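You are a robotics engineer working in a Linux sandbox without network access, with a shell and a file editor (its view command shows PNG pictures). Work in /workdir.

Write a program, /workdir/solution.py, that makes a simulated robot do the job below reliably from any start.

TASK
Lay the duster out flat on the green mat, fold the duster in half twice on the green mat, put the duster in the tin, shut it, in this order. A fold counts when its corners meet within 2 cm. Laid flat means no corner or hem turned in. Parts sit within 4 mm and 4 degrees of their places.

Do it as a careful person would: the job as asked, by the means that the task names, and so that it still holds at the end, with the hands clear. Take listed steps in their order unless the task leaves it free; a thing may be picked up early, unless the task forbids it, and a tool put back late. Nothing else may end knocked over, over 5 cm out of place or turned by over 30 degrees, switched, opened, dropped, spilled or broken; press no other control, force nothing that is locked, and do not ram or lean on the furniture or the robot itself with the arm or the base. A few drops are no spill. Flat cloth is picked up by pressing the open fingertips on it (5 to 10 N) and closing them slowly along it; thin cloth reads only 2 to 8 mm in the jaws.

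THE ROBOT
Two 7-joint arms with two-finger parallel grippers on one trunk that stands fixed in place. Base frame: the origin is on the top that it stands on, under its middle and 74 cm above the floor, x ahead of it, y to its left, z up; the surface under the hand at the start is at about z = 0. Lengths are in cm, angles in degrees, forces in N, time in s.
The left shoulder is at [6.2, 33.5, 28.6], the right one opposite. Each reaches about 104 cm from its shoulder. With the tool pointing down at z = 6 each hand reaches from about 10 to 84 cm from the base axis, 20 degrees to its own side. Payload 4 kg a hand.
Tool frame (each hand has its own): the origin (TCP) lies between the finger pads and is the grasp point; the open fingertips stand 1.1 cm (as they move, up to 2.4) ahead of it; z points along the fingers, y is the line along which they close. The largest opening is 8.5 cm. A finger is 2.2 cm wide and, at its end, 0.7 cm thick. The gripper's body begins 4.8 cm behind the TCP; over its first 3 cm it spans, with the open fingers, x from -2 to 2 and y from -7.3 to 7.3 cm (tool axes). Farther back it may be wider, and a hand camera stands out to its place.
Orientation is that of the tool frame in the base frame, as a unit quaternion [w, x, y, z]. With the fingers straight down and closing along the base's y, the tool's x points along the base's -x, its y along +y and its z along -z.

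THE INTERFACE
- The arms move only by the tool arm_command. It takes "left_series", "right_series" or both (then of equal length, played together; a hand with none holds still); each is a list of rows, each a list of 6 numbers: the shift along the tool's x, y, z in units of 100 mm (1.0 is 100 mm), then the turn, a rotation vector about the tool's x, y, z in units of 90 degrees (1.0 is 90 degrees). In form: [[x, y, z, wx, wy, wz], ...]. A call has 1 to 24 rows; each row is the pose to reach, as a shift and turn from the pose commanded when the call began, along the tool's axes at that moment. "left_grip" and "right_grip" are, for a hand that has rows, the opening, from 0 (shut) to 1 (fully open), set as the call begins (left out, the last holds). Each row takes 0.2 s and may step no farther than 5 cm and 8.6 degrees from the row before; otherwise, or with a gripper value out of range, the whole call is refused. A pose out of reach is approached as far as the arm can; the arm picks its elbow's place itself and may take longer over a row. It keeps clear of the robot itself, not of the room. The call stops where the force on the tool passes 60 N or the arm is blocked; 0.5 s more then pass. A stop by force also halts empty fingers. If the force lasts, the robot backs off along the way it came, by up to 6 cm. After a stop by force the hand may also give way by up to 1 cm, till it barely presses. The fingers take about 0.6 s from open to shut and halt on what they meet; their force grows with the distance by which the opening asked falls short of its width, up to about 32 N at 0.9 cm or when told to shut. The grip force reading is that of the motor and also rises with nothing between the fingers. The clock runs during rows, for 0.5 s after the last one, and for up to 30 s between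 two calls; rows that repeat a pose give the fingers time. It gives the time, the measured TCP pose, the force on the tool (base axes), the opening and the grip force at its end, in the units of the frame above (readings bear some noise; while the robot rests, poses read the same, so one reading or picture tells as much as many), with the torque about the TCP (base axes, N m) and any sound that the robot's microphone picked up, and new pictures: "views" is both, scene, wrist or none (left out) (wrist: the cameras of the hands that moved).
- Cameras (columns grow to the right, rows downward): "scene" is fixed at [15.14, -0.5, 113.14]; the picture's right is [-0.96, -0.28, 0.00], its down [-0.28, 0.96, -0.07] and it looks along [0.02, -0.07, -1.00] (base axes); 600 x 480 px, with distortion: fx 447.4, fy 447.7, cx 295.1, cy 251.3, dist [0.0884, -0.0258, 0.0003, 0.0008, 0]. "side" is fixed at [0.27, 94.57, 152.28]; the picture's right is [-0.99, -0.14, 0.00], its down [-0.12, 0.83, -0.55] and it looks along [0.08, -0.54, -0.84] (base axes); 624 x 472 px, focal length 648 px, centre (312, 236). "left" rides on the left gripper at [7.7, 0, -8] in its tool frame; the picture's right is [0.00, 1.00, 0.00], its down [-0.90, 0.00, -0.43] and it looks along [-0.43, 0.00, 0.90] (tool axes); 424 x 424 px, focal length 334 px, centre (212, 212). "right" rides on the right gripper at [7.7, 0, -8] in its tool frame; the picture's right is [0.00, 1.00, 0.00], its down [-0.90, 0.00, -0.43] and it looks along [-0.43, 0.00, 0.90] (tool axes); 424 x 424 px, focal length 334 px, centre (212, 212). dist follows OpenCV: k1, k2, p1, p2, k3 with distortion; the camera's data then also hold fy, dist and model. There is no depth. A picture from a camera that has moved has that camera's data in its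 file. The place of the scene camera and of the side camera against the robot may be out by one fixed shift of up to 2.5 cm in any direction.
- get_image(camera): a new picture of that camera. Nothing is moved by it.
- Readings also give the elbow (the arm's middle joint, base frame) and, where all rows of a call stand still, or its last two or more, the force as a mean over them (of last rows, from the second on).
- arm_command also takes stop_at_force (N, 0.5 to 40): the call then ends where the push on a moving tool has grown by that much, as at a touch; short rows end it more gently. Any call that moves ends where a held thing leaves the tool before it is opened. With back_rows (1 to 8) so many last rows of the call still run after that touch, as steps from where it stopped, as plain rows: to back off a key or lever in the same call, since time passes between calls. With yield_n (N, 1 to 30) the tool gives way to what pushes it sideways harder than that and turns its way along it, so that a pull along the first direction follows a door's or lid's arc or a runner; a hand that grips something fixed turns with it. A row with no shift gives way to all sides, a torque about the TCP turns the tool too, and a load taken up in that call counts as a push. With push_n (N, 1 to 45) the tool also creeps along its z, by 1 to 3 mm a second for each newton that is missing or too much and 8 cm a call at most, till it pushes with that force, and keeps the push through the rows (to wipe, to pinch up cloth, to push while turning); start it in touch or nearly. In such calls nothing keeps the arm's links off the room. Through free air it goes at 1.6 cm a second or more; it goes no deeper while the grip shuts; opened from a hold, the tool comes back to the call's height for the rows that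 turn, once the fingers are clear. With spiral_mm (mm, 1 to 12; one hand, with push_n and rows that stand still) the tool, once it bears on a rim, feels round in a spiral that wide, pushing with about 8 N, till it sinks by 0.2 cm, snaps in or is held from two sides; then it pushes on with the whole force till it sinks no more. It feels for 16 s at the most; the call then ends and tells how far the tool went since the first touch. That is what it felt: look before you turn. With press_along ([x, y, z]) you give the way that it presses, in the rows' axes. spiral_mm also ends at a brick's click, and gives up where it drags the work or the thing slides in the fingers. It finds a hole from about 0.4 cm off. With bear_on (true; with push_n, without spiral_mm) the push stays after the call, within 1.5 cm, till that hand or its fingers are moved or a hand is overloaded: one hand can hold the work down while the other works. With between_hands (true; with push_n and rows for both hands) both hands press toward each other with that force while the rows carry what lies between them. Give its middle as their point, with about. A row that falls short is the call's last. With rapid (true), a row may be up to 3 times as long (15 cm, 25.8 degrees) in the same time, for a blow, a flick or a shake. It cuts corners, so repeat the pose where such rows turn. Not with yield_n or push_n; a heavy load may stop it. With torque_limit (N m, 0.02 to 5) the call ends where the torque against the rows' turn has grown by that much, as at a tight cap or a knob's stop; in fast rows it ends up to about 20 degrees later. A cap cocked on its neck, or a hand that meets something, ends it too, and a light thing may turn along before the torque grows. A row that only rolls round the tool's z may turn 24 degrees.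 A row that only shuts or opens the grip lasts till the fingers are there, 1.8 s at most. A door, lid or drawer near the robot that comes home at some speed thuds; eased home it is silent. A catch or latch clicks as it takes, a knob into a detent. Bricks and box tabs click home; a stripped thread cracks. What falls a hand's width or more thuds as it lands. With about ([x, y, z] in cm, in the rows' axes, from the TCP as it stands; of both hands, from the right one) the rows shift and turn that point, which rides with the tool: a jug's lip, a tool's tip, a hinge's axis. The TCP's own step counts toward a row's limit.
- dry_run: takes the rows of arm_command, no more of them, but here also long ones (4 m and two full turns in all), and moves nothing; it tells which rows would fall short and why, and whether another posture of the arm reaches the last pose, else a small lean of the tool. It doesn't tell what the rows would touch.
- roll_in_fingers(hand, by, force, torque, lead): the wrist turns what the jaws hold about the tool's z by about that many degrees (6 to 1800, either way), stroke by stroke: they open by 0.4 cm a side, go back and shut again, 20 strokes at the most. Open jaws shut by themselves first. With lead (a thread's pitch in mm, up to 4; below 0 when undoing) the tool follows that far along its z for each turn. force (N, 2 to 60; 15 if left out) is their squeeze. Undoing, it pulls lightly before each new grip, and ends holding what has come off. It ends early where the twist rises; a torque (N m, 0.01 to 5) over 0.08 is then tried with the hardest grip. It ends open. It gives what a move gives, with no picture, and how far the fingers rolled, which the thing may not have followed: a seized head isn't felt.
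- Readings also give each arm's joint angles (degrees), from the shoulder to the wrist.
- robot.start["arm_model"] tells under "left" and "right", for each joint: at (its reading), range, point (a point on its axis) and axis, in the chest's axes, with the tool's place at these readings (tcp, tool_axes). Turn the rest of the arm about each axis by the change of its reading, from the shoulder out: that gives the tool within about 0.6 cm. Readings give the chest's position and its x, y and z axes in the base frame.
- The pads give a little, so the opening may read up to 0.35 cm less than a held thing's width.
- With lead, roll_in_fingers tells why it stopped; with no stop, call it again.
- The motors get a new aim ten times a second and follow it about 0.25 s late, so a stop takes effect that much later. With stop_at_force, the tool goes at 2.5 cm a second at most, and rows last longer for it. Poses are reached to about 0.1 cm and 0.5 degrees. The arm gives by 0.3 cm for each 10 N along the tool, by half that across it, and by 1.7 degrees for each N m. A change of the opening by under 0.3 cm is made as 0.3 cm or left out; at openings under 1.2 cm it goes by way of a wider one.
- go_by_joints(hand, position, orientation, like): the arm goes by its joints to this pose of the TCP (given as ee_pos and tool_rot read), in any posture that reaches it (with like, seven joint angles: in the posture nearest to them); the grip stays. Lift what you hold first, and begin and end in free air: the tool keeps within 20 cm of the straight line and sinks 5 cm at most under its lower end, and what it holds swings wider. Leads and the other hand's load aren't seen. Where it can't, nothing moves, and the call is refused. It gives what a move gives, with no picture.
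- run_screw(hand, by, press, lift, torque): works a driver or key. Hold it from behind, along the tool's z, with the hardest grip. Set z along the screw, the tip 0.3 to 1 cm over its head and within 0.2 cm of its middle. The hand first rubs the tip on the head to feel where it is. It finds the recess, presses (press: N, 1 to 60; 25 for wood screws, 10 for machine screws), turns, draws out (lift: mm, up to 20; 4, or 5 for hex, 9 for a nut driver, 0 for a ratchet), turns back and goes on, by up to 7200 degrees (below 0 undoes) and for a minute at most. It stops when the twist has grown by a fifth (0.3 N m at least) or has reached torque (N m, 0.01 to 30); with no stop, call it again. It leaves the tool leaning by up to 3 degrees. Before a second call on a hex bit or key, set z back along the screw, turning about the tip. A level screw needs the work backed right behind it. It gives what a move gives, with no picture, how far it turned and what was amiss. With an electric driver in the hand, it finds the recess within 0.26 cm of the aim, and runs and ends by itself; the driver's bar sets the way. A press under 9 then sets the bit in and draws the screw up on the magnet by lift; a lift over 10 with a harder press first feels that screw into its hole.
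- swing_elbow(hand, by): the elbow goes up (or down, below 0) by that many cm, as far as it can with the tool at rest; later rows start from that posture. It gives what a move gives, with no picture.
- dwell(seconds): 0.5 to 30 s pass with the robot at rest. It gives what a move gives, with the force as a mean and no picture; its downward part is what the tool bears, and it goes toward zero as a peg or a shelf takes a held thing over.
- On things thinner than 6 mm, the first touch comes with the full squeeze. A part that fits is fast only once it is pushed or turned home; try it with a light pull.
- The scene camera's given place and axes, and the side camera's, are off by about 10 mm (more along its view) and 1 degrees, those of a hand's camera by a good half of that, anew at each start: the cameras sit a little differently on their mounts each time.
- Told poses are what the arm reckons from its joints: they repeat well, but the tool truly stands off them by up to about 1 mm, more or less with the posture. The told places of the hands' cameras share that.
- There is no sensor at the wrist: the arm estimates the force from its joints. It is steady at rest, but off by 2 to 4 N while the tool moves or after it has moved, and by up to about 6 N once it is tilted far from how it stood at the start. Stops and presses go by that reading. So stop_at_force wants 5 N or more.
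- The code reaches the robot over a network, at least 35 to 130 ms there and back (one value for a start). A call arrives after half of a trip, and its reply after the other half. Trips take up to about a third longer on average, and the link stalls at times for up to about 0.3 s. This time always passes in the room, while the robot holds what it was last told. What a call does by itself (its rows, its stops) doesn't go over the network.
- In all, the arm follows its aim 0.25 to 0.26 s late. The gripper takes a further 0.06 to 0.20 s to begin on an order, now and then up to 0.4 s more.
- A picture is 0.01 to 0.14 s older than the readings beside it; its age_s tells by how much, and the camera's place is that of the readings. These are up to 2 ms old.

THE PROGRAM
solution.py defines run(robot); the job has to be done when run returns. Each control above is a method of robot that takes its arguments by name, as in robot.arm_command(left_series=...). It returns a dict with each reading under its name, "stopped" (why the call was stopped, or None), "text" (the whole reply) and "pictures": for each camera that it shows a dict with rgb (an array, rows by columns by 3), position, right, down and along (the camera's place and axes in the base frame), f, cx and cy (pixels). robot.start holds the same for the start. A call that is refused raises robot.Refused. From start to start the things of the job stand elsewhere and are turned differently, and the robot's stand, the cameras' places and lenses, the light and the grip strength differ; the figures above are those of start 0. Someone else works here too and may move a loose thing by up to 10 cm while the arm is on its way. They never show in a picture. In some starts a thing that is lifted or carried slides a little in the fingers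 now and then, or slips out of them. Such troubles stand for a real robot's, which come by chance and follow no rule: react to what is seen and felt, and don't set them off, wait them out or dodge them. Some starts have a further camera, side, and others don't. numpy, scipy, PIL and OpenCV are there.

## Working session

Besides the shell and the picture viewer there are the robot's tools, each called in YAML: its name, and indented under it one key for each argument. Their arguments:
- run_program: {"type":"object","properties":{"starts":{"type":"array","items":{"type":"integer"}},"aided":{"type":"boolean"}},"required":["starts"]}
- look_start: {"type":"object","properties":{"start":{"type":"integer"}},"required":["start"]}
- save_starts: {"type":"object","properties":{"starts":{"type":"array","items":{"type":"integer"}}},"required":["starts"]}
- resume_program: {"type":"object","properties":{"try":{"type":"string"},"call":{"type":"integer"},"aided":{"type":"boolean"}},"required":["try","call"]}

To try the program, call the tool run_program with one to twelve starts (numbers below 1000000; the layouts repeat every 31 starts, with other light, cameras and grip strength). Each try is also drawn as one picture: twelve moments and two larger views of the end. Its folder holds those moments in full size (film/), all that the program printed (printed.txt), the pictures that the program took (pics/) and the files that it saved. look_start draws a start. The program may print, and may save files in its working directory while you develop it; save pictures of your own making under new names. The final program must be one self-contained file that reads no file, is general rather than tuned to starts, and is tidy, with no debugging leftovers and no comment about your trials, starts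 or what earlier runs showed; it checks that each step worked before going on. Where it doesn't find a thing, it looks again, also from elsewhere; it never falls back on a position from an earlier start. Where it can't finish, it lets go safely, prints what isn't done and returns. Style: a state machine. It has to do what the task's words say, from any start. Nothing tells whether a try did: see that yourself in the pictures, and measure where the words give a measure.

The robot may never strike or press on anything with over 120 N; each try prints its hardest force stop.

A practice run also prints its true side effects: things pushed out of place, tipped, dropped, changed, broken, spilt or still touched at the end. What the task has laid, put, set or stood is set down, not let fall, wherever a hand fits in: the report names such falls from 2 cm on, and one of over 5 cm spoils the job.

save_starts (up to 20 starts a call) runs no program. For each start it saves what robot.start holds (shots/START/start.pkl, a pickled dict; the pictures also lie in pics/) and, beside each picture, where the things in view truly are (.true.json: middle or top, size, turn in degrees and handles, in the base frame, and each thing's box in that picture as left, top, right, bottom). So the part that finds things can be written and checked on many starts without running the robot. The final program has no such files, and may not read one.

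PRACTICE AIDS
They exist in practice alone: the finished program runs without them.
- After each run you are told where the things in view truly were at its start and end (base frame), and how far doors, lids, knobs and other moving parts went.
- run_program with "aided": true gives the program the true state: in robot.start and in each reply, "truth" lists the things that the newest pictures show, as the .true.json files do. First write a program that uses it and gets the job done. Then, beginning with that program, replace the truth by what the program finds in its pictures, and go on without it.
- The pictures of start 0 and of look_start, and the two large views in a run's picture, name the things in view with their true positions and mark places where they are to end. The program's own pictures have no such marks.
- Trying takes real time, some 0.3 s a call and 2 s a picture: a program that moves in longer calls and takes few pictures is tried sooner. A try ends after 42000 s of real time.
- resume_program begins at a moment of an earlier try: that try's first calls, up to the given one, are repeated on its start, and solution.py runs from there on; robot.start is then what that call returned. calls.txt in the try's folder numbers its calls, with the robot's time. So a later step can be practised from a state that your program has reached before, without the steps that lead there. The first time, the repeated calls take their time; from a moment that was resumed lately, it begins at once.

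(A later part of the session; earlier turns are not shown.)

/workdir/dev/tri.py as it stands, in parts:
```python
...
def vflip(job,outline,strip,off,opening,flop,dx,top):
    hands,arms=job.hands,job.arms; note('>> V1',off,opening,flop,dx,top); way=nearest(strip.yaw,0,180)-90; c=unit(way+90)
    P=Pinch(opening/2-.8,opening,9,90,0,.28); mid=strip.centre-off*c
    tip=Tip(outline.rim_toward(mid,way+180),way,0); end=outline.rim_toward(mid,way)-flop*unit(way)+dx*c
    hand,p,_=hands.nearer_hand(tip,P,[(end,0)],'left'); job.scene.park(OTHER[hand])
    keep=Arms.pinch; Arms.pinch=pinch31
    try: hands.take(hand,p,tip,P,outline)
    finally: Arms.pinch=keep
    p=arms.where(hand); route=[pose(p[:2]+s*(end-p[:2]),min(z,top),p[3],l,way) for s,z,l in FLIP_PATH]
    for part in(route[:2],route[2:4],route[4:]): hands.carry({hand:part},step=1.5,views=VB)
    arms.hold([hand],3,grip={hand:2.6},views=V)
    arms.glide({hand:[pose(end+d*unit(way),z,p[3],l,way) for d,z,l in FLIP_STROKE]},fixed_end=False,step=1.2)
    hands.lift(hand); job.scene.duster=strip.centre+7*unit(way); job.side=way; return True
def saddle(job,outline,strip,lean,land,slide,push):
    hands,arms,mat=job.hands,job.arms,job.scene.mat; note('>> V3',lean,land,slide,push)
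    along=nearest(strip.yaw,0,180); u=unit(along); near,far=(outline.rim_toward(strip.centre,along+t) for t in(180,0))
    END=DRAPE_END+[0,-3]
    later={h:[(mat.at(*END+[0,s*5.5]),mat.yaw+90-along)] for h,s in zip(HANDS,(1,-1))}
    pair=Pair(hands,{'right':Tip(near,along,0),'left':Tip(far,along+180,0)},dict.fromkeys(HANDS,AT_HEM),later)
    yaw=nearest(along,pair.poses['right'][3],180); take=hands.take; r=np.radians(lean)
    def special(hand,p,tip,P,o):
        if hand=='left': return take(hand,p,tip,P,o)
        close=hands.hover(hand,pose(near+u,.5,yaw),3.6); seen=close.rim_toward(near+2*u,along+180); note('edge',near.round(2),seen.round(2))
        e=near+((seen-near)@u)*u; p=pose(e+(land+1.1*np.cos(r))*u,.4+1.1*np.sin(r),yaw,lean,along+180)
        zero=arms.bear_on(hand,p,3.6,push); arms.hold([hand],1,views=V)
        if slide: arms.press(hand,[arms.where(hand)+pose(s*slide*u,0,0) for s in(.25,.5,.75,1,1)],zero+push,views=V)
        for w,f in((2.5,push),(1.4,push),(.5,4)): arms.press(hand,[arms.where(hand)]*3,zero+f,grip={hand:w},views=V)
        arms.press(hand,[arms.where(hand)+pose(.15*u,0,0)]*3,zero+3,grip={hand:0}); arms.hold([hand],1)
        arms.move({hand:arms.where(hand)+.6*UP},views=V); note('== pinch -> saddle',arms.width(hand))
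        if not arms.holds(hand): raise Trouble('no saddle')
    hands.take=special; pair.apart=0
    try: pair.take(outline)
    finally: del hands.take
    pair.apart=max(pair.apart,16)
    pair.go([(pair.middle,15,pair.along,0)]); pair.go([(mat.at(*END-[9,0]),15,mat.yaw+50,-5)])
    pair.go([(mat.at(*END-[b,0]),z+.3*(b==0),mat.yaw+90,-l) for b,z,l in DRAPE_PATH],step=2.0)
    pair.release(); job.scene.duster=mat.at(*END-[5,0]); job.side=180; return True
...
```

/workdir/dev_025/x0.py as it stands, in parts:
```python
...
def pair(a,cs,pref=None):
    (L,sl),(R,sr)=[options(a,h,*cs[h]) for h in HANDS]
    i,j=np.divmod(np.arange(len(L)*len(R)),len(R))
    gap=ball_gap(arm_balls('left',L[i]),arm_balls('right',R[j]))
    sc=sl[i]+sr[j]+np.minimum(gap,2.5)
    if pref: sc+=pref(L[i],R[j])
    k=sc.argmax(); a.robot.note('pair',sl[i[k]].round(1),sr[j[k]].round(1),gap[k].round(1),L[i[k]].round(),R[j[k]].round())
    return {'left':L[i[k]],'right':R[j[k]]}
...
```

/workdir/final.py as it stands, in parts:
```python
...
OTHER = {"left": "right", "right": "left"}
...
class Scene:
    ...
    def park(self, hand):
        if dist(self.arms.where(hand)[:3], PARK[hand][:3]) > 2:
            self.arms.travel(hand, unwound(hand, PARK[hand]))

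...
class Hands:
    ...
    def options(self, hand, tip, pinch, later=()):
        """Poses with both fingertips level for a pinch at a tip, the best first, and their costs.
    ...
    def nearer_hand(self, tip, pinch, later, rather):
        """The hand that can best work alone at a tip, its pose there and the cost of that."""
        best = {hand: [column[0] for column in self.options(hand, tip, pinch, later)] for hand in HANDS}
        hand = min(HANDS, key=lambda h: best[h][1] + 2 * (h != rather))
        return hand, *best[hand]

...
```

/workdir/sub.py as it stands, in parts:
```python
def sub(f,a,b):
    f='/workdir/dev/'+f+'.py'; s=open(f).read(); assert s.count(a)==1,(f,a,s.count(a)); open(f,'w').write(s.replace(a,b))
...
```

```bash
cd /workdir/dev; cat flat.py scene.py eyes.py; cat x3.py spy.py
```

```text
# ---------------------------------------------------------------- laying flat

POSTS = (((6, 33), 4.7), ((0, 0), 5.4), ((6, -33), 4.7))
# The edge that the fingers hold ends so far ahead of them.
FLOP = 4.5
# Distance before the end and height of the hands on their way down; the lower hem first skims the table.
LAY_PATH = ((32, 30), (31, 24.8), (26, 23.2), (21, 20), (15, 15), (8, 9), (2.5, 4.2), (0, 2.0))
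# Places against the mat's middle, each with the height at which hanging cloth passes it.
DRAG_PATH = (((6, -22), 38), ((9, -10), 25), ((15, 1), 13), ((16.7, 15), 4.5))


def spare(sheet, mat):
    """How far (cm) a sheet lies inside the mat and off the robot's feet."""
    feet = [sheet.outside(np.array(centre)) - radius for centre, radius in POSTS]
    return min(0.5 - mat.outside(sheet.corners()).max(), *feet)


def resting_place(sheet, mat):
    """The place on the mat that has room for a sheet and takes the least turning."""
    def cost(v):
        room = min(spare(Rect(v[:2], v[2], sheet.size), mat), 1.5)
        return ((v[2] - sheet.yaw) / 40)**2 + dist(v[:2], sheet.centre) / 200 - room

    starts = [np.r_[mat.centre, sheet.yaw + turn] for turn in (-30, 0, 30)]
    fits = [minimize(cost, v, method="Nelder-Mead", options={"initial_simplex": v + np.eye(4, 3) * 3, "xatol": 0.05})
            for v in starts]
    v = min(fits, key=lambda fit: fit.fun).x
    return Rect(v[:2], v[2], sheet.size)


class Spreader:
    """Opens the duster and places it on the mat."""

    def __init__(self, hands):
        self.hands, self.arms, self.scene = hands, hands.arms, hands.scene

    def trail(self, hand, inward, hanging):
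        """Draws the cloth that one hand holds over the mat, so that it trails behind and opens."""
        start = self.arms.where(hand)
        route, place, facing = [start + UP * max((38 if hanging else 4) - start[2], 0)], start[:2], inward
        for spot, z in DRAG_PATH[0 if hanging else 1:]:
            spot = self.scene.mat.at(*spot)
            facing = nearest(heading(place - spot) if len(route) > hanging else self.scene.mat.yaw - 105, facing)
            yaw = start[3] + facing - inward
            route.append(pose(spot, z if hanging else 4.5, yaw + roll_excess(hand, spot, yaw)))
            place = spot
        self.hands.carry({hand: route + [route[-1] + pose(3.5 * unit(facing), -3.3, 0)]})
        self.arms.hold([hand], 2, grip={hand: 3.0})
        self.hands.lift(hand)

    def drag(self, outline, attempt):
        """Takes the duster by one point and trails it: flat where it lies before the mat, else hanging."""
        mat, tin = self.scene.mat, self.scene.tin
        way = unit(mat.yaw + 75)
        tips = outline.tips + [outline.farthest(heading(way) + turn) for turn in (0, -90, 180, 90)]
        hanging = attempt > 1 or (outline.centre - mat.centre) @ way > -15 or tin.outside(outline.rim).min() < 0.5
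        if tin.outside(outline.centre) < 0:
            tips = [Tip(tin.centre - ON_TOP.depth * unit(tin.yaw), tin.yaw, 0)]
            self.scene.mind(self.scene.lid)
        plans = []
        for tip in tips:
            later = [(mat.at(*DRAG_PATH[-1][0]), nearest(mat.yaw - 97 - tip.inward, 0))]
            hand, p, cost = self.hands.nearer_hand(tip, ON_TOP, later, "left")
            plans.append((cost - 3 * tip.quality - (0 if hanging else tip.place @ way), hand, p, tip))
        plans.sort(key=lambda plan: plan[0])
        _, hand, p, tip = plans[attempt % 2 if hanging and len(plans) > 1 else 0]
        self.scene.park(OTHER[hand])
        self.hands.take(hand, p, tip, ON_TOP, outline)
        self.trail(hand, tip.inward, hanging)
        self.scene.mind(tin, self.scene.lid)
        self.scene.duster = mat.at(11, -2)

    def plan_lay(self, outline, gentle, skip):
        """A pair of tips to lift the duster by: the best but for skip, or None if there is none."""
        tips = outline.tips + [outline.farthest(direction) for direction in range(0, 360, 45)]
        lines = []
        for right, left in product(tips, repeat=2):
            line = left.place - right.place
            along, length = nearest(heading(line), 45), np.linalg.norm(line)
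            if 12 < length < SIDE + 2 and -55 < along < 130:
                side = np.sign(cross(line, outline.centre - right.place))
                askew = nearest(np.array([right.inward - side * 45, left.inward - side * 135]), along) - along
                merit = (right.quality + 0.1) * (left.quality + 0.1) * np.exp(-askew @ askew / 60**2)
                lines.append((merit * min(length / SIDE, 1)**2 * (1 if side > 0 else 0.3), along, {"left": left, "right": right}))
        plans = []
        for merit, along, tips in sorted(lines, key=lambda line: -line[0])[:8]:
            pinches, later, sheet = {}, {}, self.laying_place()
            for hand, side in zip(HANDS, (1, -1)):
                off = nearest(along + 90 + side * 90 - tips[hand].inward, 0)
                square = tips[hand].quality > 0.3 and 15 < abs(off) < 85 and not gentle
                pinches[hand] = AT_CORNER._replace(askew=45 * np.sign(off)) if square else ON_TOP._replace(askew=off)
                later[hand] = [(sheet.at(side * (12.8 - pinches[hand].aside), SIDE / 2), sheet.yaw - along + off - pinches[hand].askew)]
            pair = Pair(self.hands, tips, pinches, later)
            if pair.cost < 14:
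                plans.append((merit * np.exp(-pair.cost / 8), pair))
        return sorted(plans, key=lambda plan: -plan[0])[skip % len(plans)][1] if plans else None

    def laying_place(self):
        """Where both hands have room to lay the duster down: over the mat's far edge."""
        return Rect(self.scene.mat.at(8, -3.5), self.scene.mat.yaw + 14, SIDE)

    def lay(self, outline, pair):
        """Lifts the duster by two tips till it hangs, stretches it and trails it down."""
        sheet, along = self.laying_place(), pair.along
        pair.take(outline)
        taut = SIDE - 0.8 - sum(pinch.aside for pinch in pair.pinches.values())
        pair.span = min(pair.span, taut - 4)
        pair.go([(pair.middle, 5, pair.along, 0)])
        for hand in HANDS:
            pair.yaws[hand] += nearest(along - pair.tips[hand].inward - pair.pinches[hand].askew, 0, 180) + pair.along - along
        stops = [(sheet.at(0, SIDE / 2 - FLOP - before), z, sheet.yaw, 0) for before, z in LAY_PATH]
        pair.go([(pair.middle, 20, pair.along, 0), (sheet.at(2, -12), 34, sheet.yaw, 0)])
        pair.stretch(taut)
        pair.go(stops[:1])
        pair.go(stops[1:], step=1.8)
        pair.release(5.0)
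        self.scene.duster = sheet.centre

    def tug(self, outline, tip, shift, turn=0.0, curl=0.0):
        """Slides a tip along under the pressing fingertips, then strokes outward over what curls up there."""
        arms, end = self.arms, tip.place + shift + PRESSING.depth * unit(tip.inward + turn)
        hand, p, _ = self.hands.nearer_hand(tip, PRESSING, [(end, turn)], "right")
        self.scene.park(OTHER[hand])
        self.hands.compare(self.hands.hover(hand, p, PRESSING.opening), outline)
        push = arms.bear_on(hand, p, PRESSING.opening, PRESSING.push) + PRESSING.push
        rows = arms.steer({hand: turned(arms.where(hand), end, turn)}, fixed_end=False)
        arms.press(hand, arms.trace(rows, 1.5, 6)[hand], push)
        if curl:
            raised = arms.where(hand) + 0.75 * UP
            stroke = arms.trace({hand: [raised, raised - pose((PRESSING.depth + curl) * unit(tip.inward), 0, 0)]}, 0.9)
            arms.play({hand: stroke[hand][:1 + np.cumprod(arms.margin(stroke)[1:] > 0.8).sum()]})
        self.hands.lift(hand)
        self.scene.duster = outline.centre + shift / 2

    def smooth(self, outline, sheet, tips, skip):
        """Draws the duster out where it falls shortest, at a corner or at the middle of a side."""
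        tips = tips + [Tip(outline.rim_toward(outline.centre, way), way + 180, 0) for way in sheet.yaw + np.arange(0, 360, 90)]
        short = np.repeat([DIAGONAL, SIDE], 4) / 2 - [dist(tip.place, outline.centre) for tip in tips]
        across = short + short[[2, 3, 0, 1, 6, 7, 4, 5]]
        costs = [self.hands.nearer_hand(tip, PRESSING, (), "right")[2] / 4 + 0.3 * unit(tip.inward)[1] for tip in tips]
        k = np.argsort(costs - across - short / 2)[skip % len(tips)]
        self.tug(outline, tips[k], -across[k] * unit(tips[k].inward), curl=np.clip(across[k], 0.5, 3))

    def place(self, outline, sheet, tips):
        """Slides the flat duster wholly onto the mat, by the corner that has the longest way out."""
        goal = resting_place(sheet, self.scene.mat)
        shifts = goal.corners() - [tip.place for tip in tips]
        k = np.argmin([shift @ unit(tip.inward) - np.linalg.norm(shift) / 2 for shift, tip in zip(shifts, tips)])
        self.tug(outline, tips[k], shifts[k], goal.yaw - sheet.yaw)


# ---------------------------------------------------------------- the things

PARK = {"left": pose((20, 62), 26, 60), "right": pose((46, -36), 24, 0)}
ROOM = [Rect((115, 0), 0, (100, 400), 200), Rect((0, -111), 0, (400, 100), 200), Rect((50, 92), 0, (28, 100), 32)]
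SEARCH = np.array([(36, -20), (42, 4), (30, -40), (18, -14), (24, 18)], float)
TIN_SIDE, TIN_HEIGHT, TIN_WALL = 18.6, 5.0, 0.5
LID_HEIGHT = 1.5


class Scene:
    """Finds the things and keeps where they were last seen."""

    def __init__(self, arms, eyes):
        self.arms, self.eyes = arms, eyes
        self.mat = self.tin = self.lid = self.duster = None
        self.mind()

    def mind(self, *boxes):
        """Sets which boxes the arms keep clear of, besides the room."""
        self.arms.boxes = ROOM + list(boxes)

    def park(self, hand):
        if dist(self.arms.where(hand)[:3], PARK[hand][:3]) > 2:
            self.arms.travel(hand, unwound(hand, PARK[hand]))

    def overview(self, colour, least):
        """A colour's largest patch on the work top, from the fixed camera, if need be with the arms aside."""
        for aside in ((), HANDS):
            for hand in aside:
                self.park(hand)
            chart = Chart([self.eyes.snap("scene")], colour, (25, -10), 48, 0.5).keep_largest(2.0)
            if chart.area > least:
                return chart
        return None

    def find_mat(self):
        """Finds the mat, and by it how the hand cameras sit on their mounts."""
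        seen = self.overview("green", 700)
        if seen is None:
            raise Trouble("the mat is not in sight")
        rough = bounding(seen.rim, 0.2)
        corner = max(rough.corners(), key=lambda c: c[0] - c[1])
        near = corner + (rough.centre - corner) * 0.35
        views = {"left": ((near, 32, 8, -140), (near, 26, 8, 50), (rough.centre, 56, 18, -40)),
                 "right": ((rough.centre, 56, 18, 70), (near, 26, 8, -30), (near, 32, 8, 170))}
        sights = []
        for hand, places in views.items():
            self.park(OTHER[hand])
            sights += [(hand, self.eyes.look(hand, *place)) for place in places]
        wide = Chart([sights[2][1], sights[3][1]], "green", rough.centre, 35, 0.4).keep_largest(1.5)
        if wide.area < 700:
            raise Trouble("the mat is not in sight")
        mat, fixes = calibrate(sights, bounding(wide.rim, 0.2))
        self.mat = mat.facing(0)
        self.eyes.fixes.update(fixes)

    def find_boxes(self):
        """Finds the tin and its lid, from as many places as that takes."""
        self.park("left")
        sights = []
        for place in SEARCH:
            sights.append(self.eyes.look("right", place, 62, 20))
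            found = {knob: square for square, knob in find_squares(sights, TIN_SIDE, (30, -15), 45, 0.45)}
            if len(found) == 2:
                self.tin, self.lid = fit_box(sights, found[False], TIN_HEIGHT)[0], fit_box(sights, found[True], LID_HEIGHT)[0]
                return self.mind(self.tin, self.lid)
        raise Trouble("the tin and its lid are not both in sight")

    def measure(self, box):
        """Looks closely at a box that was seen before, and follows it if it has been moved."""
        self.park("left")
        for turn in (None, None, 120):
            sight = self.eyes.look("right", box.centre, 32 + box.top, 12, turn and self.arms.where("right")[3] + turn)
            before = box.centre
            if self.follow(box, [sight]) > 0.6 and dist(box.centre, before) < 4:
                return sight
        self.tin = self.lid = None
        raise Trouble("the tin or its lid is not where it was")

    @staticmethod
    def follow(box, sights):
        """Fits a box's place to sights; gives the share of its outline that they bear out."""
        guesses = [box] + [square for square, _ in find_squares(sights, TIN_SIDE, box.centre, 13, 0.15)[:1]]
        fit, share = max((fit_box(sights, guess, box.top) for guess in guesses), key=lambda f: f[1])
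        if share > 0.25:
            box.centre, box.yaw = fit.centre, nearest(fit.yaw, box.yaw, 90)
        return share

    def find_duster(self):
        """The duster's outline, from as many places as it takes to see nearly all of it."""
        if self.duster is None:
            seen = self.overview("yellow", 40)
            self.duster = SEARCH[0] if seen is None else seen.rim.mean(0)
        hand = "left" if self.duster[1] < -8 and self.duster[0] < 25 else "right"
        self.park(OTHER[hand])
        sights, places = [], list(SEARCH)
        while len(sights) < 3 and places:
            yaw = self.arms.where(hand)[3] + 110 if sights else None
            sights.append(self.eyes.look(hand, self.duster, 48, 16, yaw))
            outline = Outline(sights, self.duster, 30)
            if outline.area < 60:
                sights, self.duster = [], places.pop(0)
                continue
            self.duster = outline.centre
            if outline.open.mean() > 0.95:
                break
        if not sights:
            self.duster = None
            raise Trouble("the duster is not in sight")
        return outline

    def support(self, xy):
        """The height of what cloth lies on at a place."""
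        return self.lid.top if self.lid.outside(xy) < 1 else 0.0


# ---------------------------------------------------------------- looking

class Eyes:
    """Takes pictures, from wherever a thing can be seen best."""

    def __init__(self, robot, arms):
        self.robot, self.arms = robot, arms
        self.gains = {name: white_gains(p["rgb"]) for name, p in robot.start["pictures"].items()}
        self.fixes = {name: np.zeros(6) for name in self.gains}

    def hiding(self, but=None):
        """Balls round the robot's parts, except for one hand."""
        parts = [FIXED_BALLS]
        for hand in HANDS:
            centres, radii = self.arms.balls(hand)
            first = len(HAND_BALLS) if hand == but else 0
            parts.append((centres[0, first:], radii[first:]))
        return np.vstack([c for c, _ in parts]), np.hstack([r for _, r in parts])

    def snap(self, camera, close=False):
        if camera in HANDS:
            self.arms.hold([camera], 1, views="wrist")
            picture, opening = self.arms.reading["pictures"][camera], self.arms.width(camera)
        else:
            picture, opening = self.robot.get_image(camera=camera)["pictures"][camera], None
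        return Sight(picture, self.gains[camera], self.fixes[camera], ((), ()) if close else self.hiding(camera), opening)

    def viewpoint(self, hand, xy, height, reach, yaw=None):
        """The pose from which a hand's camera best sees a round place on the table."""
        poses = np.array([pose((0, 0), 0, y, lean, y) for y in range(0, 360, 15) for lean in (-32, -20, -8, 4, 16)])
        tcp, rot = frames(poses)
        eye, aim = tcp + rot @ CAMERA_PLACE, rot @ CAMERA_AIM
        wanted = np.r_[xy[:2], 0] + aim * height / aim[:, 2:]
        poses[:, :3] = wanted - eye
        poses = unwound(hand, poses)
        ring = np.array([np.r_[xy[:2] + reach * unit(a), 0] for a in range(0, 360, 30)])
        other = self.arms.balls(OTHER[hand])
        centres, radii = np.vstack([FIXED_BALLS[0], other[0][0]]), np.r_[FIXED_BALLS[1], other[1]]
        hidden = [np.mean([(rod_distance(centres, e, p) < radii).any() for p in ring]) for e in wanted]
        here = self.arms.where(hand)
        turn = abs(poses[:, 3] - here[3]) / 150 if yaw is None else abs(nearest(poses[:, 3], yaw) - yaw) / 30
        cost = (2 * np.maximum(SAFE_GAP + 1 - room_for(hand, poses, self.arms.boxes, other), 0) + turn
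                + 3 * np.array(hidden) + np.degrees(np.arccos(-aim[:, 2])) / 20
                + np.maximum(abs(posture(hand, poses)[0][:, 6]) - 130, 0) / 10)
        return poses[cost.argmin()]

    def look(self, hand, xy, height, reach=10.0, yaw=None):
        self.arms.travel(hand, self.viewpoint(hand, xy, height, reach, yaw), grip={hand: FULL_OPENING})
        return self.snap(hand)

import os, sys, traceback, builtins
ROBOT=None; VIEWS=not os.environ.get('V')
def startno(): return int(os.getcwd().split('start')[-1])
def note(*a): ROBOT.note(*a)
def print(*a): builtins.print(*a); note('PRINT',*a)
def fmt(v):
    if isinstance(v,Rect): return f'R({v.centre.round(2).tolist()} {v.yaw:.1f} {v.size.round(1).tolist()} t{v.top:.1f})'
    if isinstance(v,Tip): return f'Tip({v.place.round(1).tolist()} {v.inward:.0f} q{v.quality:.2f})'
    if isinstance(v,Outline): return f'Outline(a{v.area/784:.3f} open{v.open.mean() if len(v.open) else 0:.2f} {fmt(v.tips)})'
    if isinstance(v,Pair): return f'Pair(c{v.cost:.1f} along{v.along:.0f} {fmt(v.tips)} {fmt(v.poses)})'
    if isinstance(v,np.ndarray): return str(v.round(1).tolist())
    if isinstance(v,(list,tuple)): return '['+' '.join(fmt(x) for x in v)+']'
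    if isinstance(v,dict): return '{'+' '.join(f'{k}:{fmt(x)}' for k,x in v.items())+'}'
    if isinstance(v,(float,np.floating)): return f'{v:.2f}'
    if isinstance(v,(str,int,bool,np.bool_,type(None))): return str(v)
    return '.'
def watch(owner,name,before=False):
    f=globals()[name] if owner is None else getattr(owner,name)
    def g(*a,**k):
        if before: note('>>',name,fmt([x for x in a if not isinstance(x,Outline)]))
        r=f(*a,**k)
        if not before: note('==',name,fmt([x for x in a if not isinstance(x,Outline)]),'->',fmt(r))
        return r
    if owner is None: globals()[name]=g
    else: setattr(owner,name,staticmethod(g) if isinstance(owner.__dict__[name],staticmethod) else g)
_play=Arms.play
def play(self,rows,*a,**k):
    m=self.margin(rows)
    if len(m)>6 or m.min()<1: self.robot.note('  margin',m.min().round(1),'at',m.argmin(),'of',len(m),{h:np.round(r[-1]).tolist() for h,r in rows.items()})
    if m.min()<0.5 and os.environ.get('V'):
        for i in range(len(m)):
            if m[i]<0.5: builtins.print(self.robot.n+1,i,m[i].round(1),[(h[0],rows[h][i].round().astype(int).tolist(),float(clearance(h,rows[h][i],self.boxes).round(1)[0]),int(joint_margin(h,rows[h][i])[0])) for h in rows])
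    if (len(rows)==2 or LIMIT.get('look') and self.holds(next(iter(rows)))) and not a and 'views' not in k and 'push_n' not in k and VIEWS: k['views']='both'
    return _play(self,rows,*a,**k)
Arms.play=play
def dump(job,state):
    sc=job.scene
    _pk.dump(dict(state=state,gains=job.eyes.gains,fixes=job.eyes.fixes,shut=job.arms.shut,duster=sc.duster,
        rects={k:getattr(sc,k) and vars(getattr(sc,k)) for k in('mat','tin','lid')},
        home=job.tin_home and vars(job.tin_home),job={k:v for k,v in vars(job).items() if isinstance(v,(int,bool))}),open(f'state{job.robot.n:03d}.pk','wb'))
def load(job,path):
    d=_pk.load(open(path,'rb')); sc=job.scene
    job.eyes.gains,job.eyes.fixes,job.arms.shut,sc.duster=d['gains'],d['fixes'],d['shut'],d['duster']
    for k,v in d['rects'].items(): setattr(sc,k,v and Rect(**v))
    vars(job).update(d['job']); job.tin_home=d['home'] and Rect(**d['home']); sc.mind(sc.tin,sc.lid); dump(job,d['state']); return d['state']
class Enough(BaseException): pass
LIMIT=dict(t=900,real=4500)
def staged(name):
    f=getattr(Job,name)
    def g(self):
        if self.arms.reading['time']-self.robot.start['time']>LIMIT['t'] or _tm.time()-self.robot.t0>LIMIT['real']: raise Enough
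        note('STATE',name,'after call',self.robot.n,'t',self.arms.reading['time']); dump(self,name)
        if os.environ.get('V'): builtins.print('STATE',name,self.robot.n,self.arms.reading['time'])
        return f(self)
    setattr(Job,name,g)
for _n in LEFT_TO_DO: staged(_n)
for _o,_n in ((Outline,'misfit'),(Outline,'flaws'),(Outline,'differs'),(Scene,'follow'),(Scene,'find_duster'),(Spreader,'plan_lay'),(Hands,'hover'),(Arms,'pinch'),(Arms,'tilt_onto_mat'),
              (None,'free_place'),(None,'lies_in_tin'),(None,'put_lid_on'),(None,'seat_lid'),(None,'resting_place')): watch(_o,_n)
for _o,_n in ((Spreader,'drag'),(Spreader,'lay'),(Spreader,'tug'),(Spreader,'smooth'),(Spreader,'place'),(Spreader,'trail'),(Pair,'take'),(Pair,'stretch'),(Pair,'release'),(Hands,'take'),(None,'move_tin'),(Job,'let_go')): watch(_o,_n,True)
def begin(robot):
    global ROBOT
    ROBOT=Spy(robot); return Job(ROBOT)
def guarded(f,*a):
    try: f(*a)
    except Enough: print('ENOUGH')
    except Exception: print(traceback.format_exc())
def run(robot): guarded(begin(robot).run)


import pickle as _pk, time as _tm
class Spy:
    def __init__(s,r):
        s._r=r; s.start=r.start; s.Refused=r.Refused; s.n=0; s.t0=_tm.time(); s.f=open('log.txt','w'); s.truth={}; s._keep(r.start)
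    def note(s,*a): s.f.write(' '.join(map(str,a))+'\n'); s.f.flush()
    def _keep(s,r):
        for t in r.get('truth',[]) or []: s.truth[t['name']]=t if 'centre' in t else s.truth.get(t['name'],t)
        if r.get('pictures'):
            d=dict(r); d['pictures']={c:dict(p,rgb=cv2.imencode('.png',p['rgb'])[1]) for c,p in r['pictures'].items()}
            _pk.dump(d,open(f'r{s.n:03d}.pkl','wb'))
            for t in r.get('truth',[]) or []:
                if t['name'][:3]=='tin' and 'centre' in t: s.note('    B',t['name'],t['centre'],t['yaw'],t['tilt'])
                if t['name']=='duster': s.note('    T',t['own_corners'],'top',t['top_z'],'open',t['lies_open'],{k:v for k,v in t.items() if k not in('name','own_corners','top_z','lies_open','corners','box','centre')} or '')
    def __getattr__(s,name):
        def f(**k):
            s.n+=1
            try: r=getattr(s._r,name)(**k)
            except s.Refused as e: s.note(s.n,name,'REFUSED',e); raise
            o={a:b for a,b in k.items() if not a.endswith('series') and a not in('press_along','orientation','like') and b!='none'}
            s.note(s.n,name[:4],f"t={r.get('time')} real={_tm.time()-s.t0:.0f}",o,(r.get('stopped') or '')[:110], r['text'][:300] if name=='dry_run' else [l for l in r['text'].split('\n') if 'reach' in l or not l.startswith(('time','left','right','chest')) and 'stopped' not in l] or '')
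            for h in HANDS:
                if (h+'_series' in k or k.get('hand')==h) and h+'_ee_pos' in r:
                    s.note('   ',h[0],r[h+'_ee_pos'],'F',r[h+'_wrist_force'],*(('M',r[h+'_wrist_torque']) if 'push_n' in k else ()),'w',r[h+'_grip_width'],r[h+'_finger_force'],'q',[round(x) for x in r[h+'_joint angles']],'e',[round(x) for x in r[h+'_elbow']])
            s._keep(r)
            return r
        return f
```

```bash
cd /workdir/dev; cat cloth.py; cat fake.py; cat ../t18.py ../ff.sh
```

```text
# ---------------------------------------------------------------- the duster's outline

SIDE = 27.8
DIAGONAL = 39.1
RIM_STEP = 0.1


class Tip:
    """A point of the outline that juts out; quality tells how much it looks like a plain corner."""

    def __init__(self, place, inward, quality):
        self.place, self.inward, self.quality = place, inward, quality


def line_through(points):
    """Middle of points and their direction, from the first to the last."""
    middle = points.mean(0)
    along = np.linalg.svd(points - middle, full_matrices=False)[2][0]
    return middle, along * np.sign(along @ (points[-1] - points[0]))


def cross(a, b):
    return a[..., 0] * b[..., 1] - a[..., 1] * b[..., 0]


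class Outline(Chart):
    """The duster as seen from above: its rim, anticlockwise in even steps, and its tips."""

    def __init__(self, sights, centre, reach, z=0.3):
        super().__init__(sights, "yellow", centre, reach, RIM_STEP, z)
        self.keep_largest(RIM_STEP)
        self.tips, self.open = [], np.zeros(len(self.rim), bool)
        if self.area > 4:
            rim = gaussian_filter1d(self.rim[::-1], 1.5, axis=0, mode="wrap")
            walked = np.r_[0, np.linalg.norm(np.diff(rim, axis=0), axis=1).cumsum()]
            self.rim = np.c_[tuple(np.interp(np.arange(0, walked[-1], RIM_STEP), walked, c) for c in rim.T)]
            self.open = self.read(cv2.erode(np.uint8(self.seen | self.mask), self.disc(0.4), borderValue=0), self.rim) > 0
            self.centre = self.xy[self.mask].mean(0)
            self.find_tips()

    def stretch(self, first, last):
        return np.arange(first, last) % len(self.rim)

    def find_tips(self):
        before, after = self.rim - np.roll(self.rim, 12, 0), np.roll(self.rim, -12, 0) - self.rim
        turn = np.degrees(np.arctan2(cross(before, after), (before * after).sum(1)))
        for i in np.flatnonzero((turn > 32) & (turn == maximum_filter1d(turn, 25, mode="wrap"))):
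            if not self.open[self.stretch(i - 20, i + 20)].all():
                continue
            (a, to_tip), (b, away) = (line_through(self.rim[self.stretch(i + k, i + k + 17)]) for k in (-21, 5))
            angle = 180 - np.degrees(np.arctan2(cross(to_tip, away), to_tip @ away))
            apex = a + to_tip * cross(b - a, away) / max(cross(to_tip, away), 0.2)
            blunt = np.linalg.norm(self.rim[self.stretch(i - 5, i + 6)] - apex, axis=1).min()
            quality = np.exp(-((angle - 88) / 26)**2 - (max(blunt - 0.2, 0) / 0.3)**2)
            self.tips.append(Tip(apex if blunt < 0.4 else self.rim[i], heading(away - to_tip), quality))

    def fit(self, size):
        """The rectangle of a size whose sides follow most of the outline without cutting through it."""
        rim, half = self.rim[self.open | (self.open.sum() < 30)][::3], np.asarray(size) / 2
        tries = []
        for yaw in range(0, 180, 2):
            axes = np.array([unit(yaw), unit(yaw + 90)])
            along = self.rim @ axes.T
            tries += [Rect(np.array(c) @ axes, yaw, size) for c in product(*zip(along.min(0) + half, along.max(0) - half))]
        gaps = np.array([rect.outside(rim) for rect in tries])
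        best = tries[(np.exp(-(gaps / 0.5)**2) - 2 * (gaps > 0.8)).sum(1).argmax()]
        v = least_squares(lambda v: Rect(v[:2], v[2], size).outside(rim), np.r_[best.centre, best.yaw],
                          loss="cauchy", f_scale=0.3, max_nfev=20).x
        return Rect(v[:2], v[2], size)

    def tip_near(self, place, within):
        """The most corner-like tip near a place, if there is one."""
        return max((t for t in self.tips if dist(t.place, place) < within), key=lambda t: t.quality, default=None)

    def corner_tips(self, rect):
        """The tips at a rectangle's corners; where none is seen, the corner or the outline's nearest point stands in."""
        tips = []
        for k, corner in enumerate(rect.corners()):
            tip, gaps = self.tip_near(corner, 3.5), np.linalg.norm(self.rim - corner, axis=1)
            place = tip.place if tip else self.rim[gaps.argmin()] if self.open[gaps.argmin()] else corner
            tips.append(Tip(place, rect.yaw + 225 + 90 * k, tip.quality + 0.01 if tip else 0))
        return tips

    def share(self, rect):
        """The duster's area against a rectangle's, counting what is hidden of the rectangle as covered."""
        hidden = ~self.seen & ~self.mask & (rect.outside(self.xy) < 0)
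        return (self.area + hidden.sum() * self.cell**2) / rect.size.prod()

    def farthest(self, direction):
        """The point of the outline that lies farthest in a direction."""
        place = self.rim[(self.rim @ unit(direction)).argmax()]
        return Tip(place, heading(self.centre - place), 0)

    def rim_toward(self, place, direction):
        """Where a line from a place inside the outline leaves it."""
        offsets = self.rim - place
        return self.rim[(offsets @ unit(direction) / np.linalg.norm(offsets, axis=1)).argmax()]

    def misfit(self, rect):
        """How far (cm) the outline falls short of a rectangle at the most, and how far it juts out of it."""
        gaps = rect.outside(self.rim[self.open])
        return -gaps.min(initial=0), gaps.max(initial=0)

    def flaws(self, tips):
        """By how much (cm) the diagonals between four tips fall short, and the outline bulges beyond them."""
        corners = np.array([tip.place for tip in tips])
        sides = np.roll(corners, -1, 0) - corners
        beyond = cross(self.rim[self.open][:, None] - corners, sides) / np.maximum(np.linalg.norm(sides, axis=1), 1)
        return DIAGONAL - np.linalg.norm(corners[:2] - corners[2:], axis=1).min(), beyond.max(initial=0)

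    def differs(self, earlier):
        """Whether this outline, as far as it is seen, is not where an earlier one was."""
        rims = [self.rim[self.open][::5], earlier.rim[earlier.open][::5]]
        rims[1] = rims[1][self.read(cv2.erode(np.uint8(self.seen), self.disc(1.0)), rims[1]) > 0]
        rims[0] = rims[0][earlier.read(cv2.erode(np.uint8(earlier.seen), self.disc(1.0)), rims[0]) > 0]
        if not len(self.rim):
            return True
        gaps = np.hstack([np.linalg.norm(a[:, None] - b[::3], axis=-1).min(1) for a, b in zip(rims, (earlier.rim, self.rim))])
        return len(gaps) > 0 and np.mean(gaps > 1.5) > 0.35
# kinematic stand-in for the robot with a crude renderer, to check plans offline:  fake.py LAYOUT
import numpy as np,pickle,copy,sys,cv2,json,time
from scipy.spatial.transform import Rotation as Rot
class Fake:
    class Refused(Exception): pass
    def __init__(s,n,S,flat=None):
        s.S=S; start=pickle.load(open(f'/workdir/shots/{n}/start.pkl','rb')); T={t['name']:t for t in json.load(open(f'/workdir/shots/{n}/pics/000_scene.true.json'))['things']}
        s.pics=start['pictures']; s.r={k:v for k,v in start.items() if k not in('pictures','arm_model')}; s.r.update(stopped=None,text=''); s.t=0
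        s.tin=S.Rect(T['tin']['centre'],T['tin']['yaw'],18.6,5); s.lid=S.Rect(T['tin lid']['centre'],T['tin lid']['yaw'],18.8,1.5)
        c=np.array(T['duster']['own_corners'])[:,:2]; d=c[3]-c[2]; d/=np.linalg.norm(d); n_=np.array([d[1],-d[0]]); m=(c[2]+c[3])/2
        s.poly=np.array([c[2],c[2]+6*(d+n_),m+7*n_,c[3]+6*(n_-d),c[3],c[3]-6*(n_+d),m-8*n_,c[2]+6*(d-n_)]); s.own=[6,7,0,4]
        if flat: s.poly=S.Rect(flat[:2],flat[2],flat[3:5]).corners(); s.own=[0,1,2,3]
        s.rng=np.random.default_rng(n); s.held={}; s.start=s.reply(['scene','left','right'])
    def picture(s,c):
        S=s.S; p=dict(s.pics[c])
        if c in S.HANDS:
            P,R=s.tcp(c); p.update(position=(P+R@[7.7,0,-8]).tolist(),right=R[:,1].tolist(),down=(R@[-.9026,0,-.4305]).tolist(),along=(R@[-.4305,0,.9026]).tolist())
        p.pop('dist',None); H,W=p['rgb'].shape[:2]; v,u=np.indices((H,W)); A=np.array([p['right'],p['down'],p['along']])
        ray=np.dstack([(u-p['cx'])/p['f'],(v-p['cy'])/p.get('fy',p['f']),np.ones((H,W))])@A; o=np.array(p['position'])
        g=lambda z:o[:2]+ray[...,:2]*((z-o[2])/np.minimum(ray[...,2:],-1e-3))
        im=np.full((H,W,3),150,np.uint8); im[S.Rect((15,17),0,(36.6,37.6)).outside(g(.2))<0]=(40,100,65)
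        for z in(0,2.5,5): im[s.tin.outside(g(z))<0]=(30,50,105)
        G=np.zeros((1400,1400),np.uint8); cv2.fillPoly(G,[np.int32((s.poly+60)*10)],1); q=np.clip((g(.3)+60)*10+.5,0,1399).astype(int); im[(G[q[...,1],q[...,0]]>0)&((s.tin.outside(g(5))<-.5)|(s.tin.outside(s.poly.mean(0))>0))]=(170,130,20)
        for z in(s.lid.top-1.5,s.lid.top): im[s.lid.outside(g(z))<0]=(30,50,105)
        im[np.linalg.norm(g(s.lid.top+1.2)-s.lid.centre,axis=-1)<1.4]=160
        p['rgb']=im; return p
    def tcp(s,h): w,x,y,z=s.r[h+'_tool_rot']; return np.array(s.r[h+'_ee_pos']),Rot.from_quat([x,y,z,w]).as_matrix()
    def where(s,h): a=s.S.Arms.__new__(s.S.Arms); a.reading=s.r; return a.where(h)
    def reply(s,cams):
        s.r['time']=round(s.t,1)
        return dict(copy.deepcopy(s.r),pictures={c:s.picture(c) for c in cams},truth=[dict(name='duster',centre=s.poly.mean(0).tolist(),own_corners=np.c_[s.poly[s.own],[.3]*4].round(1).tolist(),top_z=1,lies_open=.5),dict(name='tin',top=0)]+[dict(name=k,centre=b.centre.round(2).tolist(),yaw=b.yaw,tilt=0) for k,b in(('tin',s.tin),('tin lid',s.lid))] if cams else [])
    def _set(s,h,p,R):
        S=s.S; x,y,z,w=Rot.from_matrix(R).as_quat(); s.r[h+'_ee_pos']=p.round(2).tolist(); s.r[h+'_tool_rot']=[w,x,y,z]
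        q,e,_=S.posture(h,s.where(h)); s.r[h+'_joint angles']=(q[0]*S.MIRROR[h]).tolist(); s.r[h+'_elbow']=e[0].tolist()
    def arm_command(s,**k):
        S=s.S; s.top=0; s.r['stopped']=None; hs=[h for h in S.HANDS if h+'_series' in k]; old={h:s.where(h) for h in hs}
        for h in hs:
            rows=np.array(k[h+'_series']); p,R=s.tcp(h); z=np.vstack([np.zeros(6),rows]); m=3 if k.get('rapid') else 1
            Q=Rot.from_rotvec(z[:,3:]*90,degrees=True); w=old[h]
            if len(rows)>24 or np.linalg.norm(np.diff(z[:,:3],axis=0),axis=1).max()>.5*m or np.degrees((Q[:-1].inv()*Q[1:]).magnitude()).max()>8.6*m: raise s.Refused('step')
            if h+'_grip' in k:
                s.r[h+'_grip_width']=k[h+'_grip']*8.5
                if k[h+'_grip']>.05: s.held.pop(h,None)
                elif h not in s.held:
                    if w[2]<1.6 and cv2.pointPolygonTest(np.float32(s.poly),tuple(map(float,w[:2])),True)>-.5: s.held[h]='poly'
                    elif np.linalg.norm(w[:2]-s.lid.centre)<1.5: s.held[h]='lid'
                    elif abs(s.tin.outside(w[:2]))<1.5: s.held[h]='tin'
                if h in s.held: s.r[h+'_grip_width']=dict(poly=1.2 if cv2.contourArea(np.float32(s.poly))<450 and len(s.poly)==4 else .22,tin=.4,lid=2.5)[s.held[h]]
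            for r in rows: s._set(h,p+R@r[:3]*10,R@Rot.from_rotvec(r[3:]*90,degrees=True).as_matrix()); s.top=max(s.top,s.where(h)[2])
            floor={'tin':2.2,'lid':1.7+4.3*(S.dist(s.where(h)[:2],s.tin.centre)<3)}.get(s.held.get(h),.3)
            if 'stop_at_force' in k and s.where(h)[2]<floor: p,R=s.tcp(h); s._set(h,p+[0,0,floor-s.where(h)[2]],R); s.r['stopped']='force'
            if 'push_n' in k and h+'_grip' not in k and h not in s.held and S.dist(old[h][:2],s.where(h)[:2])>.5:
                w=s.where(h); t=np.radians(np.clip(w[3]-old[h][3],-2,9)); s.poly=(s.poly-old[h][:2])@np.array([[np.cos(t),np.sin(t)],[-np.sin(t),np.cos(t)]])+w[:2]
        cloth=[h for h in s.held if s.held[h]=='poly']
        if len(cloth)==2 and len(hs)==2:
            a,b=s.where('left'),s.where('right'); m=(a+b)[:2]/2; d=(a-b)[:2]/S.dist(a[:2],b[:2]); n=np.array([d[1],-d[0]]); mv=m-(old['left']+old['right'])[:2]/2
            if abs(mv@n)>2: s.dirn=n*np.sign(mv@n)
            if max(a[2],b[2])>1.9 and abs(mv@n)>0: s.high=max(s.top,getattr(s,'high',0))
            wide=S.dist(a[:2],b[:2])>17; rnd=lambda k:s.rng.normal(size=2)*k
            if min(a[2],b[2])<3.8 and getattr(s,'high',0)>8:
                if s.high>28: r=S.Rect(m-9.4*s.dirn+rnd(1),S.heading(d)+rnd(3)[0],27.7)
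                elif wide: r=S.Rect(m-5.2*s.dirn+rnd(.5),S.heading(d)+rnd(1.5)[0],(28,14.2))
                elif s.high>18: r=S.Rect(s.tin.centre,s.tin.yaw,14.2)
                else: r=S.Rect(m-5.2*s.dirn+rnd(.5),S.heading(d)+rnd(2)[0],14.2)
                s.poly=r.corners(); s.own=[0,1,2,3]; s.high=0
        else:
            for h in hs:
                if h in s.held:
                    w=s.where(h); t=np.radians(w[3]-old[h][3]); R=np.array([[np.cos(t),np.sin(t)],[-np.sin(t),np.cos(t)]])
                    if s.held[h]=='poly':
                        area=cv2.contourArea(np.float32(s.poly))
                        if len(s.poly)==4 and area<250:
                            if s.tin.outside(w[:2])<0 and w[2]<4: s.poly=S.Rect(s.tin.centre,s.tin.yaw,14.2).corners()
                        elif len(s.poly)==4 and area<450:
                            if s.top>8 and 1.8<w[2]<4: s.poly=S.Rect(w[:2]+[0,2.2],0,14.2).corners()
                        elif len(cloth)==1 and S.dist(w[:2],old[h][:2])>12:
                            u=S.unit(-95+s.rng.normal()*8); v=np.array([-u[1],u[0]]); c=w[:2]
                            u=S.unit(-108+s.rng.normal()*5); v=np.array([-u[1],u[0]]); s.poly=np.array([c-2*u,c+8*u-4*v,c+22*u-9*v,c+36*u,c+20*u+16*v,c+14*u+10*v,c+9*u+5*v]); s.own=[0,2,3,4]
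                    else:
                        b=getattr(s,s.held[h]); b.centre=(b.centre-old[h][:2])@R+w[:2]; b.yaw+=np.degrees(t)
                        if s.held[h]=='lid': b.top+=w[2]-old[h][2]
        s.t+=len(rows)*.2+.6; v=k.get('views','none')
        return s.reply((hs if v in('wrist','both') else [])+(['scene'] if v in('scene','both') else []))
    def go_by_joints(s,hand,position,orientation,like):
        w,x,y,z=orientation; s.r[hand+'_joint angles']=like; s._set(hand,np.array(position),Rot.from_quat([x,y,z,w]).as_matrix()); return s.reply([])
    def dwell(s,seconds): s.t+=seconds; return s.reply([])
    def get_image(s,camera): r=s.reply([camera]); return dict(time=None,pictures=r['pictures'],text='',truth=r['truth'])
if __name__=='__main__':
    import os; sys.path.insert(0,'/workdir'); import solution as S
    n=int(sys.argv[1]); d=f'/workdir/runs/fake_start{n}'; os.system(f'rm -rf {d}; mkdir -p {d}'); os.chdir(d)
    f=Fake(n%31,S,[float(v) for v in sys.argv[2:]]); t=time.process_time(); S.run(f); print('sim',round(f.t),'cpu',round(time.process_time()-t))
import sys,glob,re,ast,numpy as np,itertools
for d in sorted(glob.glob(f'runs/{sys.argv[1]}_start*'),key=lambda s:int(s.split('start')[-1])):
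    L=open(d+'/log.txt').read().split('\n'); out=[]; T=None; st=None; pend=False
    for l in L:
        if l.startswith('STATE'): st=l.split()[1]; n=l.split()[4]; pend=True
        if l.startswith('    T'):
            T=np.array(ast.literal_eval(l[6:l.index(' top')])); op=float(l.split('open ')[1].split()[0]); top=float(l.split('top ')[1].split()[0])
            if pend and st in('fold_twice','check_folds','check_tin'):
                pend=False
                D=np.linalg.norm(T[:,None]-T,axis=-1)
                if st=='fold_twice': 
                    s=np.sort(D[np.triu_indices(4,1)])[:2]; out.append(f'f1@{n} {s.round(1)}')
                else: out.append(f'{st}@{n} max{D.max():.1f} xy{np.linalg.norm((T[:,None]-T)[...,:2],axis=-1).max():.1f} z{T[:,2].tolist()} top{top}')
        if l.startswith('STATE fold_once'): out.append(f'flat@{n} {op} z{T[:,2].tolist()}')
        if l.startswith('== tilt_onto'): out.append('   tilt '+l.split('->')[1])
        if l.startswith(('>> S','>> V')) : out.append(l[3:])
        if l.startswith('== pinch') and st in('fold_twice','stow'): out.append('   pinch '+l.split('->')[1]+' w'+w)
        if re.match(r'    [lr] \[',l): w=l.split(' w ')[1].split()[0]
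        if l.startswith('PRINT') and 'ENOUGH' not in l: out.append(l)
    print(d); print('  '+'\n  '.join(out))
for n in "$@"; do (V=1 timeout 550 python3 dev/fake.py $n 2>&1 | grep -v '^[0-9]' | sed 's/^STATE //' | cut -c1-150 | uniq | tail -22 | tr '\n' ';' > /tmp/f$n.txt) & done; wait; for n in "$@"; do echo "[$n] $(cat /tmp/f$n.txt)"; done
```

```bash
cd /workdir; cat sub.py; python3 - <<'E'
from sub import *
sub('tri',"hands.take=special; pair.apart=0","hands.take=special; pair.apart=36-lean")
sub('tri',"hand,p,_=hands.nearer_hand(tip,P,[(end,0)],'left'); job.scene.park(OTHER[hand])","hand='left'; p=hands.options(hand,tip,P,[(end,0)])[0][0]; job.scene.park(OTHER[hand])")
E
sh mk.sh tri; for n in 0 1 2 4 14; do echo "== $n"; V=1 python3 dev/fake.py $n 24 15 0 14 27.8 2>&1 | tail -12 | cut -c1-200; done
```

```text
def sub(f,a,b):
    f='/workdir/dev/'+f+'.py'; s=open(f).read(); assert s.count(a)==1,(f,a,s.count(a)); open(f,'w').write(s.replace(a,b))
def cut(f,a,b,new):
    f='/workdir/dev/'+f+'.py'; s=open(f).read(); assert s.count(a)==1,(f,a,s.count(a)); i=s.index(a); j=s.index(b,i+1) if b else len(s); open(f,'w').write(s[:i]+new+s[j:])
== 0
51 1 -0.1 [('r', [23, 5, 2, 5, 14, -44], 2.7, 1)]
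51 2 -0.1 [('r', [23, 5, 2, 5, 14, -44], 2.7, 1)]
52 0 0.3 [('r', [23, 5, 2, 5, 14, -44], 2.3, 1)]
52 1 0.3 [('r', [23, 5, 2, 5, 14, -44], 2.3, 1)]
52 2 0.3 [('r', [23, 5, 2, 5, 14, -44], 2.3, 1)]
54 0 0.4 [('l', [27, 5, 8, 90, 22, 20], 10.2, 20)]
54 1 0.3 [('l', [27, 5, 7, 90, 22, 20], 9.5, 21)]
54 2 0.3 [('l', [27, 4, 7, 90, 22, 20], 8.8, 21)]
54 3 0.5 [('l', [28, 4, 6, 90, 22, 20], 8.2, 22)]
54 4 0.4 [('l', [28, 4, 5, 90, 22, 20], 7.3, 22)]
54 5 0.3 [('l', [28, 4, 4, 90, 22, 20], 6.4, 23)]
sim 97 cpu 6
== 1
28 3 -1.2 [('r', [39, -7, 3, 98, 0, 0], -1.2, 25)]
28 4 -1.2 [('r', [41, -7, 3, 96, 0, 0], -1.2, 27)]
28 5 -1.2 [('r', [42, -7, 3, 94, 0, 0], -1.2, 28)]
28 6 -1.2 [('r', [43, -7, 3, 92, 0, 0], -1.2, 30)]
28 7 -1.2 [('r', [45, -6, 3, 90, 0, 0], -1.2, 31)]
29 0 -1.3 [('r', [45, -6, 3, 90, 0, 0], -1.3, 31)]
29 1 -1.3 [('r', [45, -6, 3, 90, 0, 0], -1.3, 30)]
29 2 -1.3 [('r', [45, -6, 2, 90, 0, 0], -1.3, 30)]
29 3 -1.3 [('r', [45, -6, 2, 90, 0, 0], -1.3, 29)]
30 0 -1.3 [('r', [45, -6, 2, 90, 0, 0], -1.3, 30)]
30 1 -1.3 [('r', [45, -6, 2, 90, 0, 0], -1.3, 30)]
sim 80 cpu 6
== 2
28 2 -1.2 [('r', [35, -18, 3, 111, 0, 0], -1.2, 13)]
28 3 -1.2 [('r', [36, -19, 3, 111, 0, 0], -1.2, 13)]
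28 4 -1.2 [('r', [36, -20, 3, 111, 0, 0], -1.2, 13)]
28 5 -1.2 [('r', [37, -22, 3, 111, 0, 0], -1.2, 13)]
28 6 -1.2 [('r', [38, -23, 3, 111, 0, 0], -1.2, 13)]
29 0 -1.3 [('r', [38, -23, 3, 111, 0, 0], -1.3, 13)]
29 1 -1.3 [('r', [38, -23, 3, 111, 0, 0], -1.3, 13)]
29 2 -1.3 [('r', [38, -23, 2, 111, 0, 0], -1.3, 13)]
29 3 -1.3 [('r', [38, -23, 2, 111, 0, 0], -1.3, 12)]
30 0 -1.3 [('r', [38, -23, 2, 111, 0, 0], -1.3, 13)]
30 1 -1.3 [('r', [38, -23, 2, 111, 0, 0], -1.3, 13)]
sim 92 cpu 7
== 4
28 2 -1.2 [('r', [37, -10, 3, 40, 0, 0], -1.2, 22)]
28 3 -1.2 [('r', [38, -11, 3, 40, 0, 0], -1.2, 22)]
28 4 -1.2 [('r', [39, -12, 3, 40, 0, 0], -1.2, 23)]
28 5 -1.2 [('r', [40, -13, 3, 40, 0, 0], -1.2, 23)]
28 6 -1.2 [('r', [41, -14, 3, 40, 0, 0], -1.2, 23)]
29 0 -1.3 [('r', [41, -14, 3, 40, 0, 0], -1.3, 23)]
29 1 -1.3 [('r', [41, -14, 3, 40, 0, 0], -1.3, 22)]
29 2 -1.3 [('r', [41, -14, 2, 40, 0, 0], -1.3, 21)]
29 3 -1.3 [('r', [41, -14, 2, 40, 0, 0], -1.3, 21)]
30 0 -1.3 [('r', [41, -14, 2, 40, 0, 0], -1.3, 21)]
30 1 -1.3 [('r', [41, -14, 2, 40, 0, 0], -1.3, 21)]
sim 80 cpu 5
== 14
28 8 -1.2 [('r', [41, -7, 3, 45, 0, 0], -1.2, 28)]
28 9 -1.2 [('r', [42, -8, 3, 45, 0, 0], -1.2, 27)]
28 10 -1.2 [('r', [43, -10, 3, 45, 0, 0], -1.2, 27)]
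28 11 -1.2 [('r', [43, -11, 3, 45, 0, 0], -1.2, 27)]
28 12 -1.2 [('r', [44, -12, 3, 45, 0, 0], -1.2, 27)]
29 0 -1.3 [('r', [44, -12, 3, 45, 0, 0], -1.3, 26)]
29 1 -1.3 [('r', [44, -12, 3, 45, 0, 0], -1.3, 26)]
29 2 -1.3 [('r', [44, -12, 2, 45, 0, 0], -1.3, 25)]
29 3 -1.3 [('r', [44, -12, 2, 45, 0, 0], -1.3, 24)]
30 0 -1.3 [('r', [44, -12, 2, 45, 0, 0], -1.3, 25)]
30 1 -1.3 [('r', [44, -12, 2, 45, 0, 0], -1.3, 25)]
sim 93 cpu 7
```

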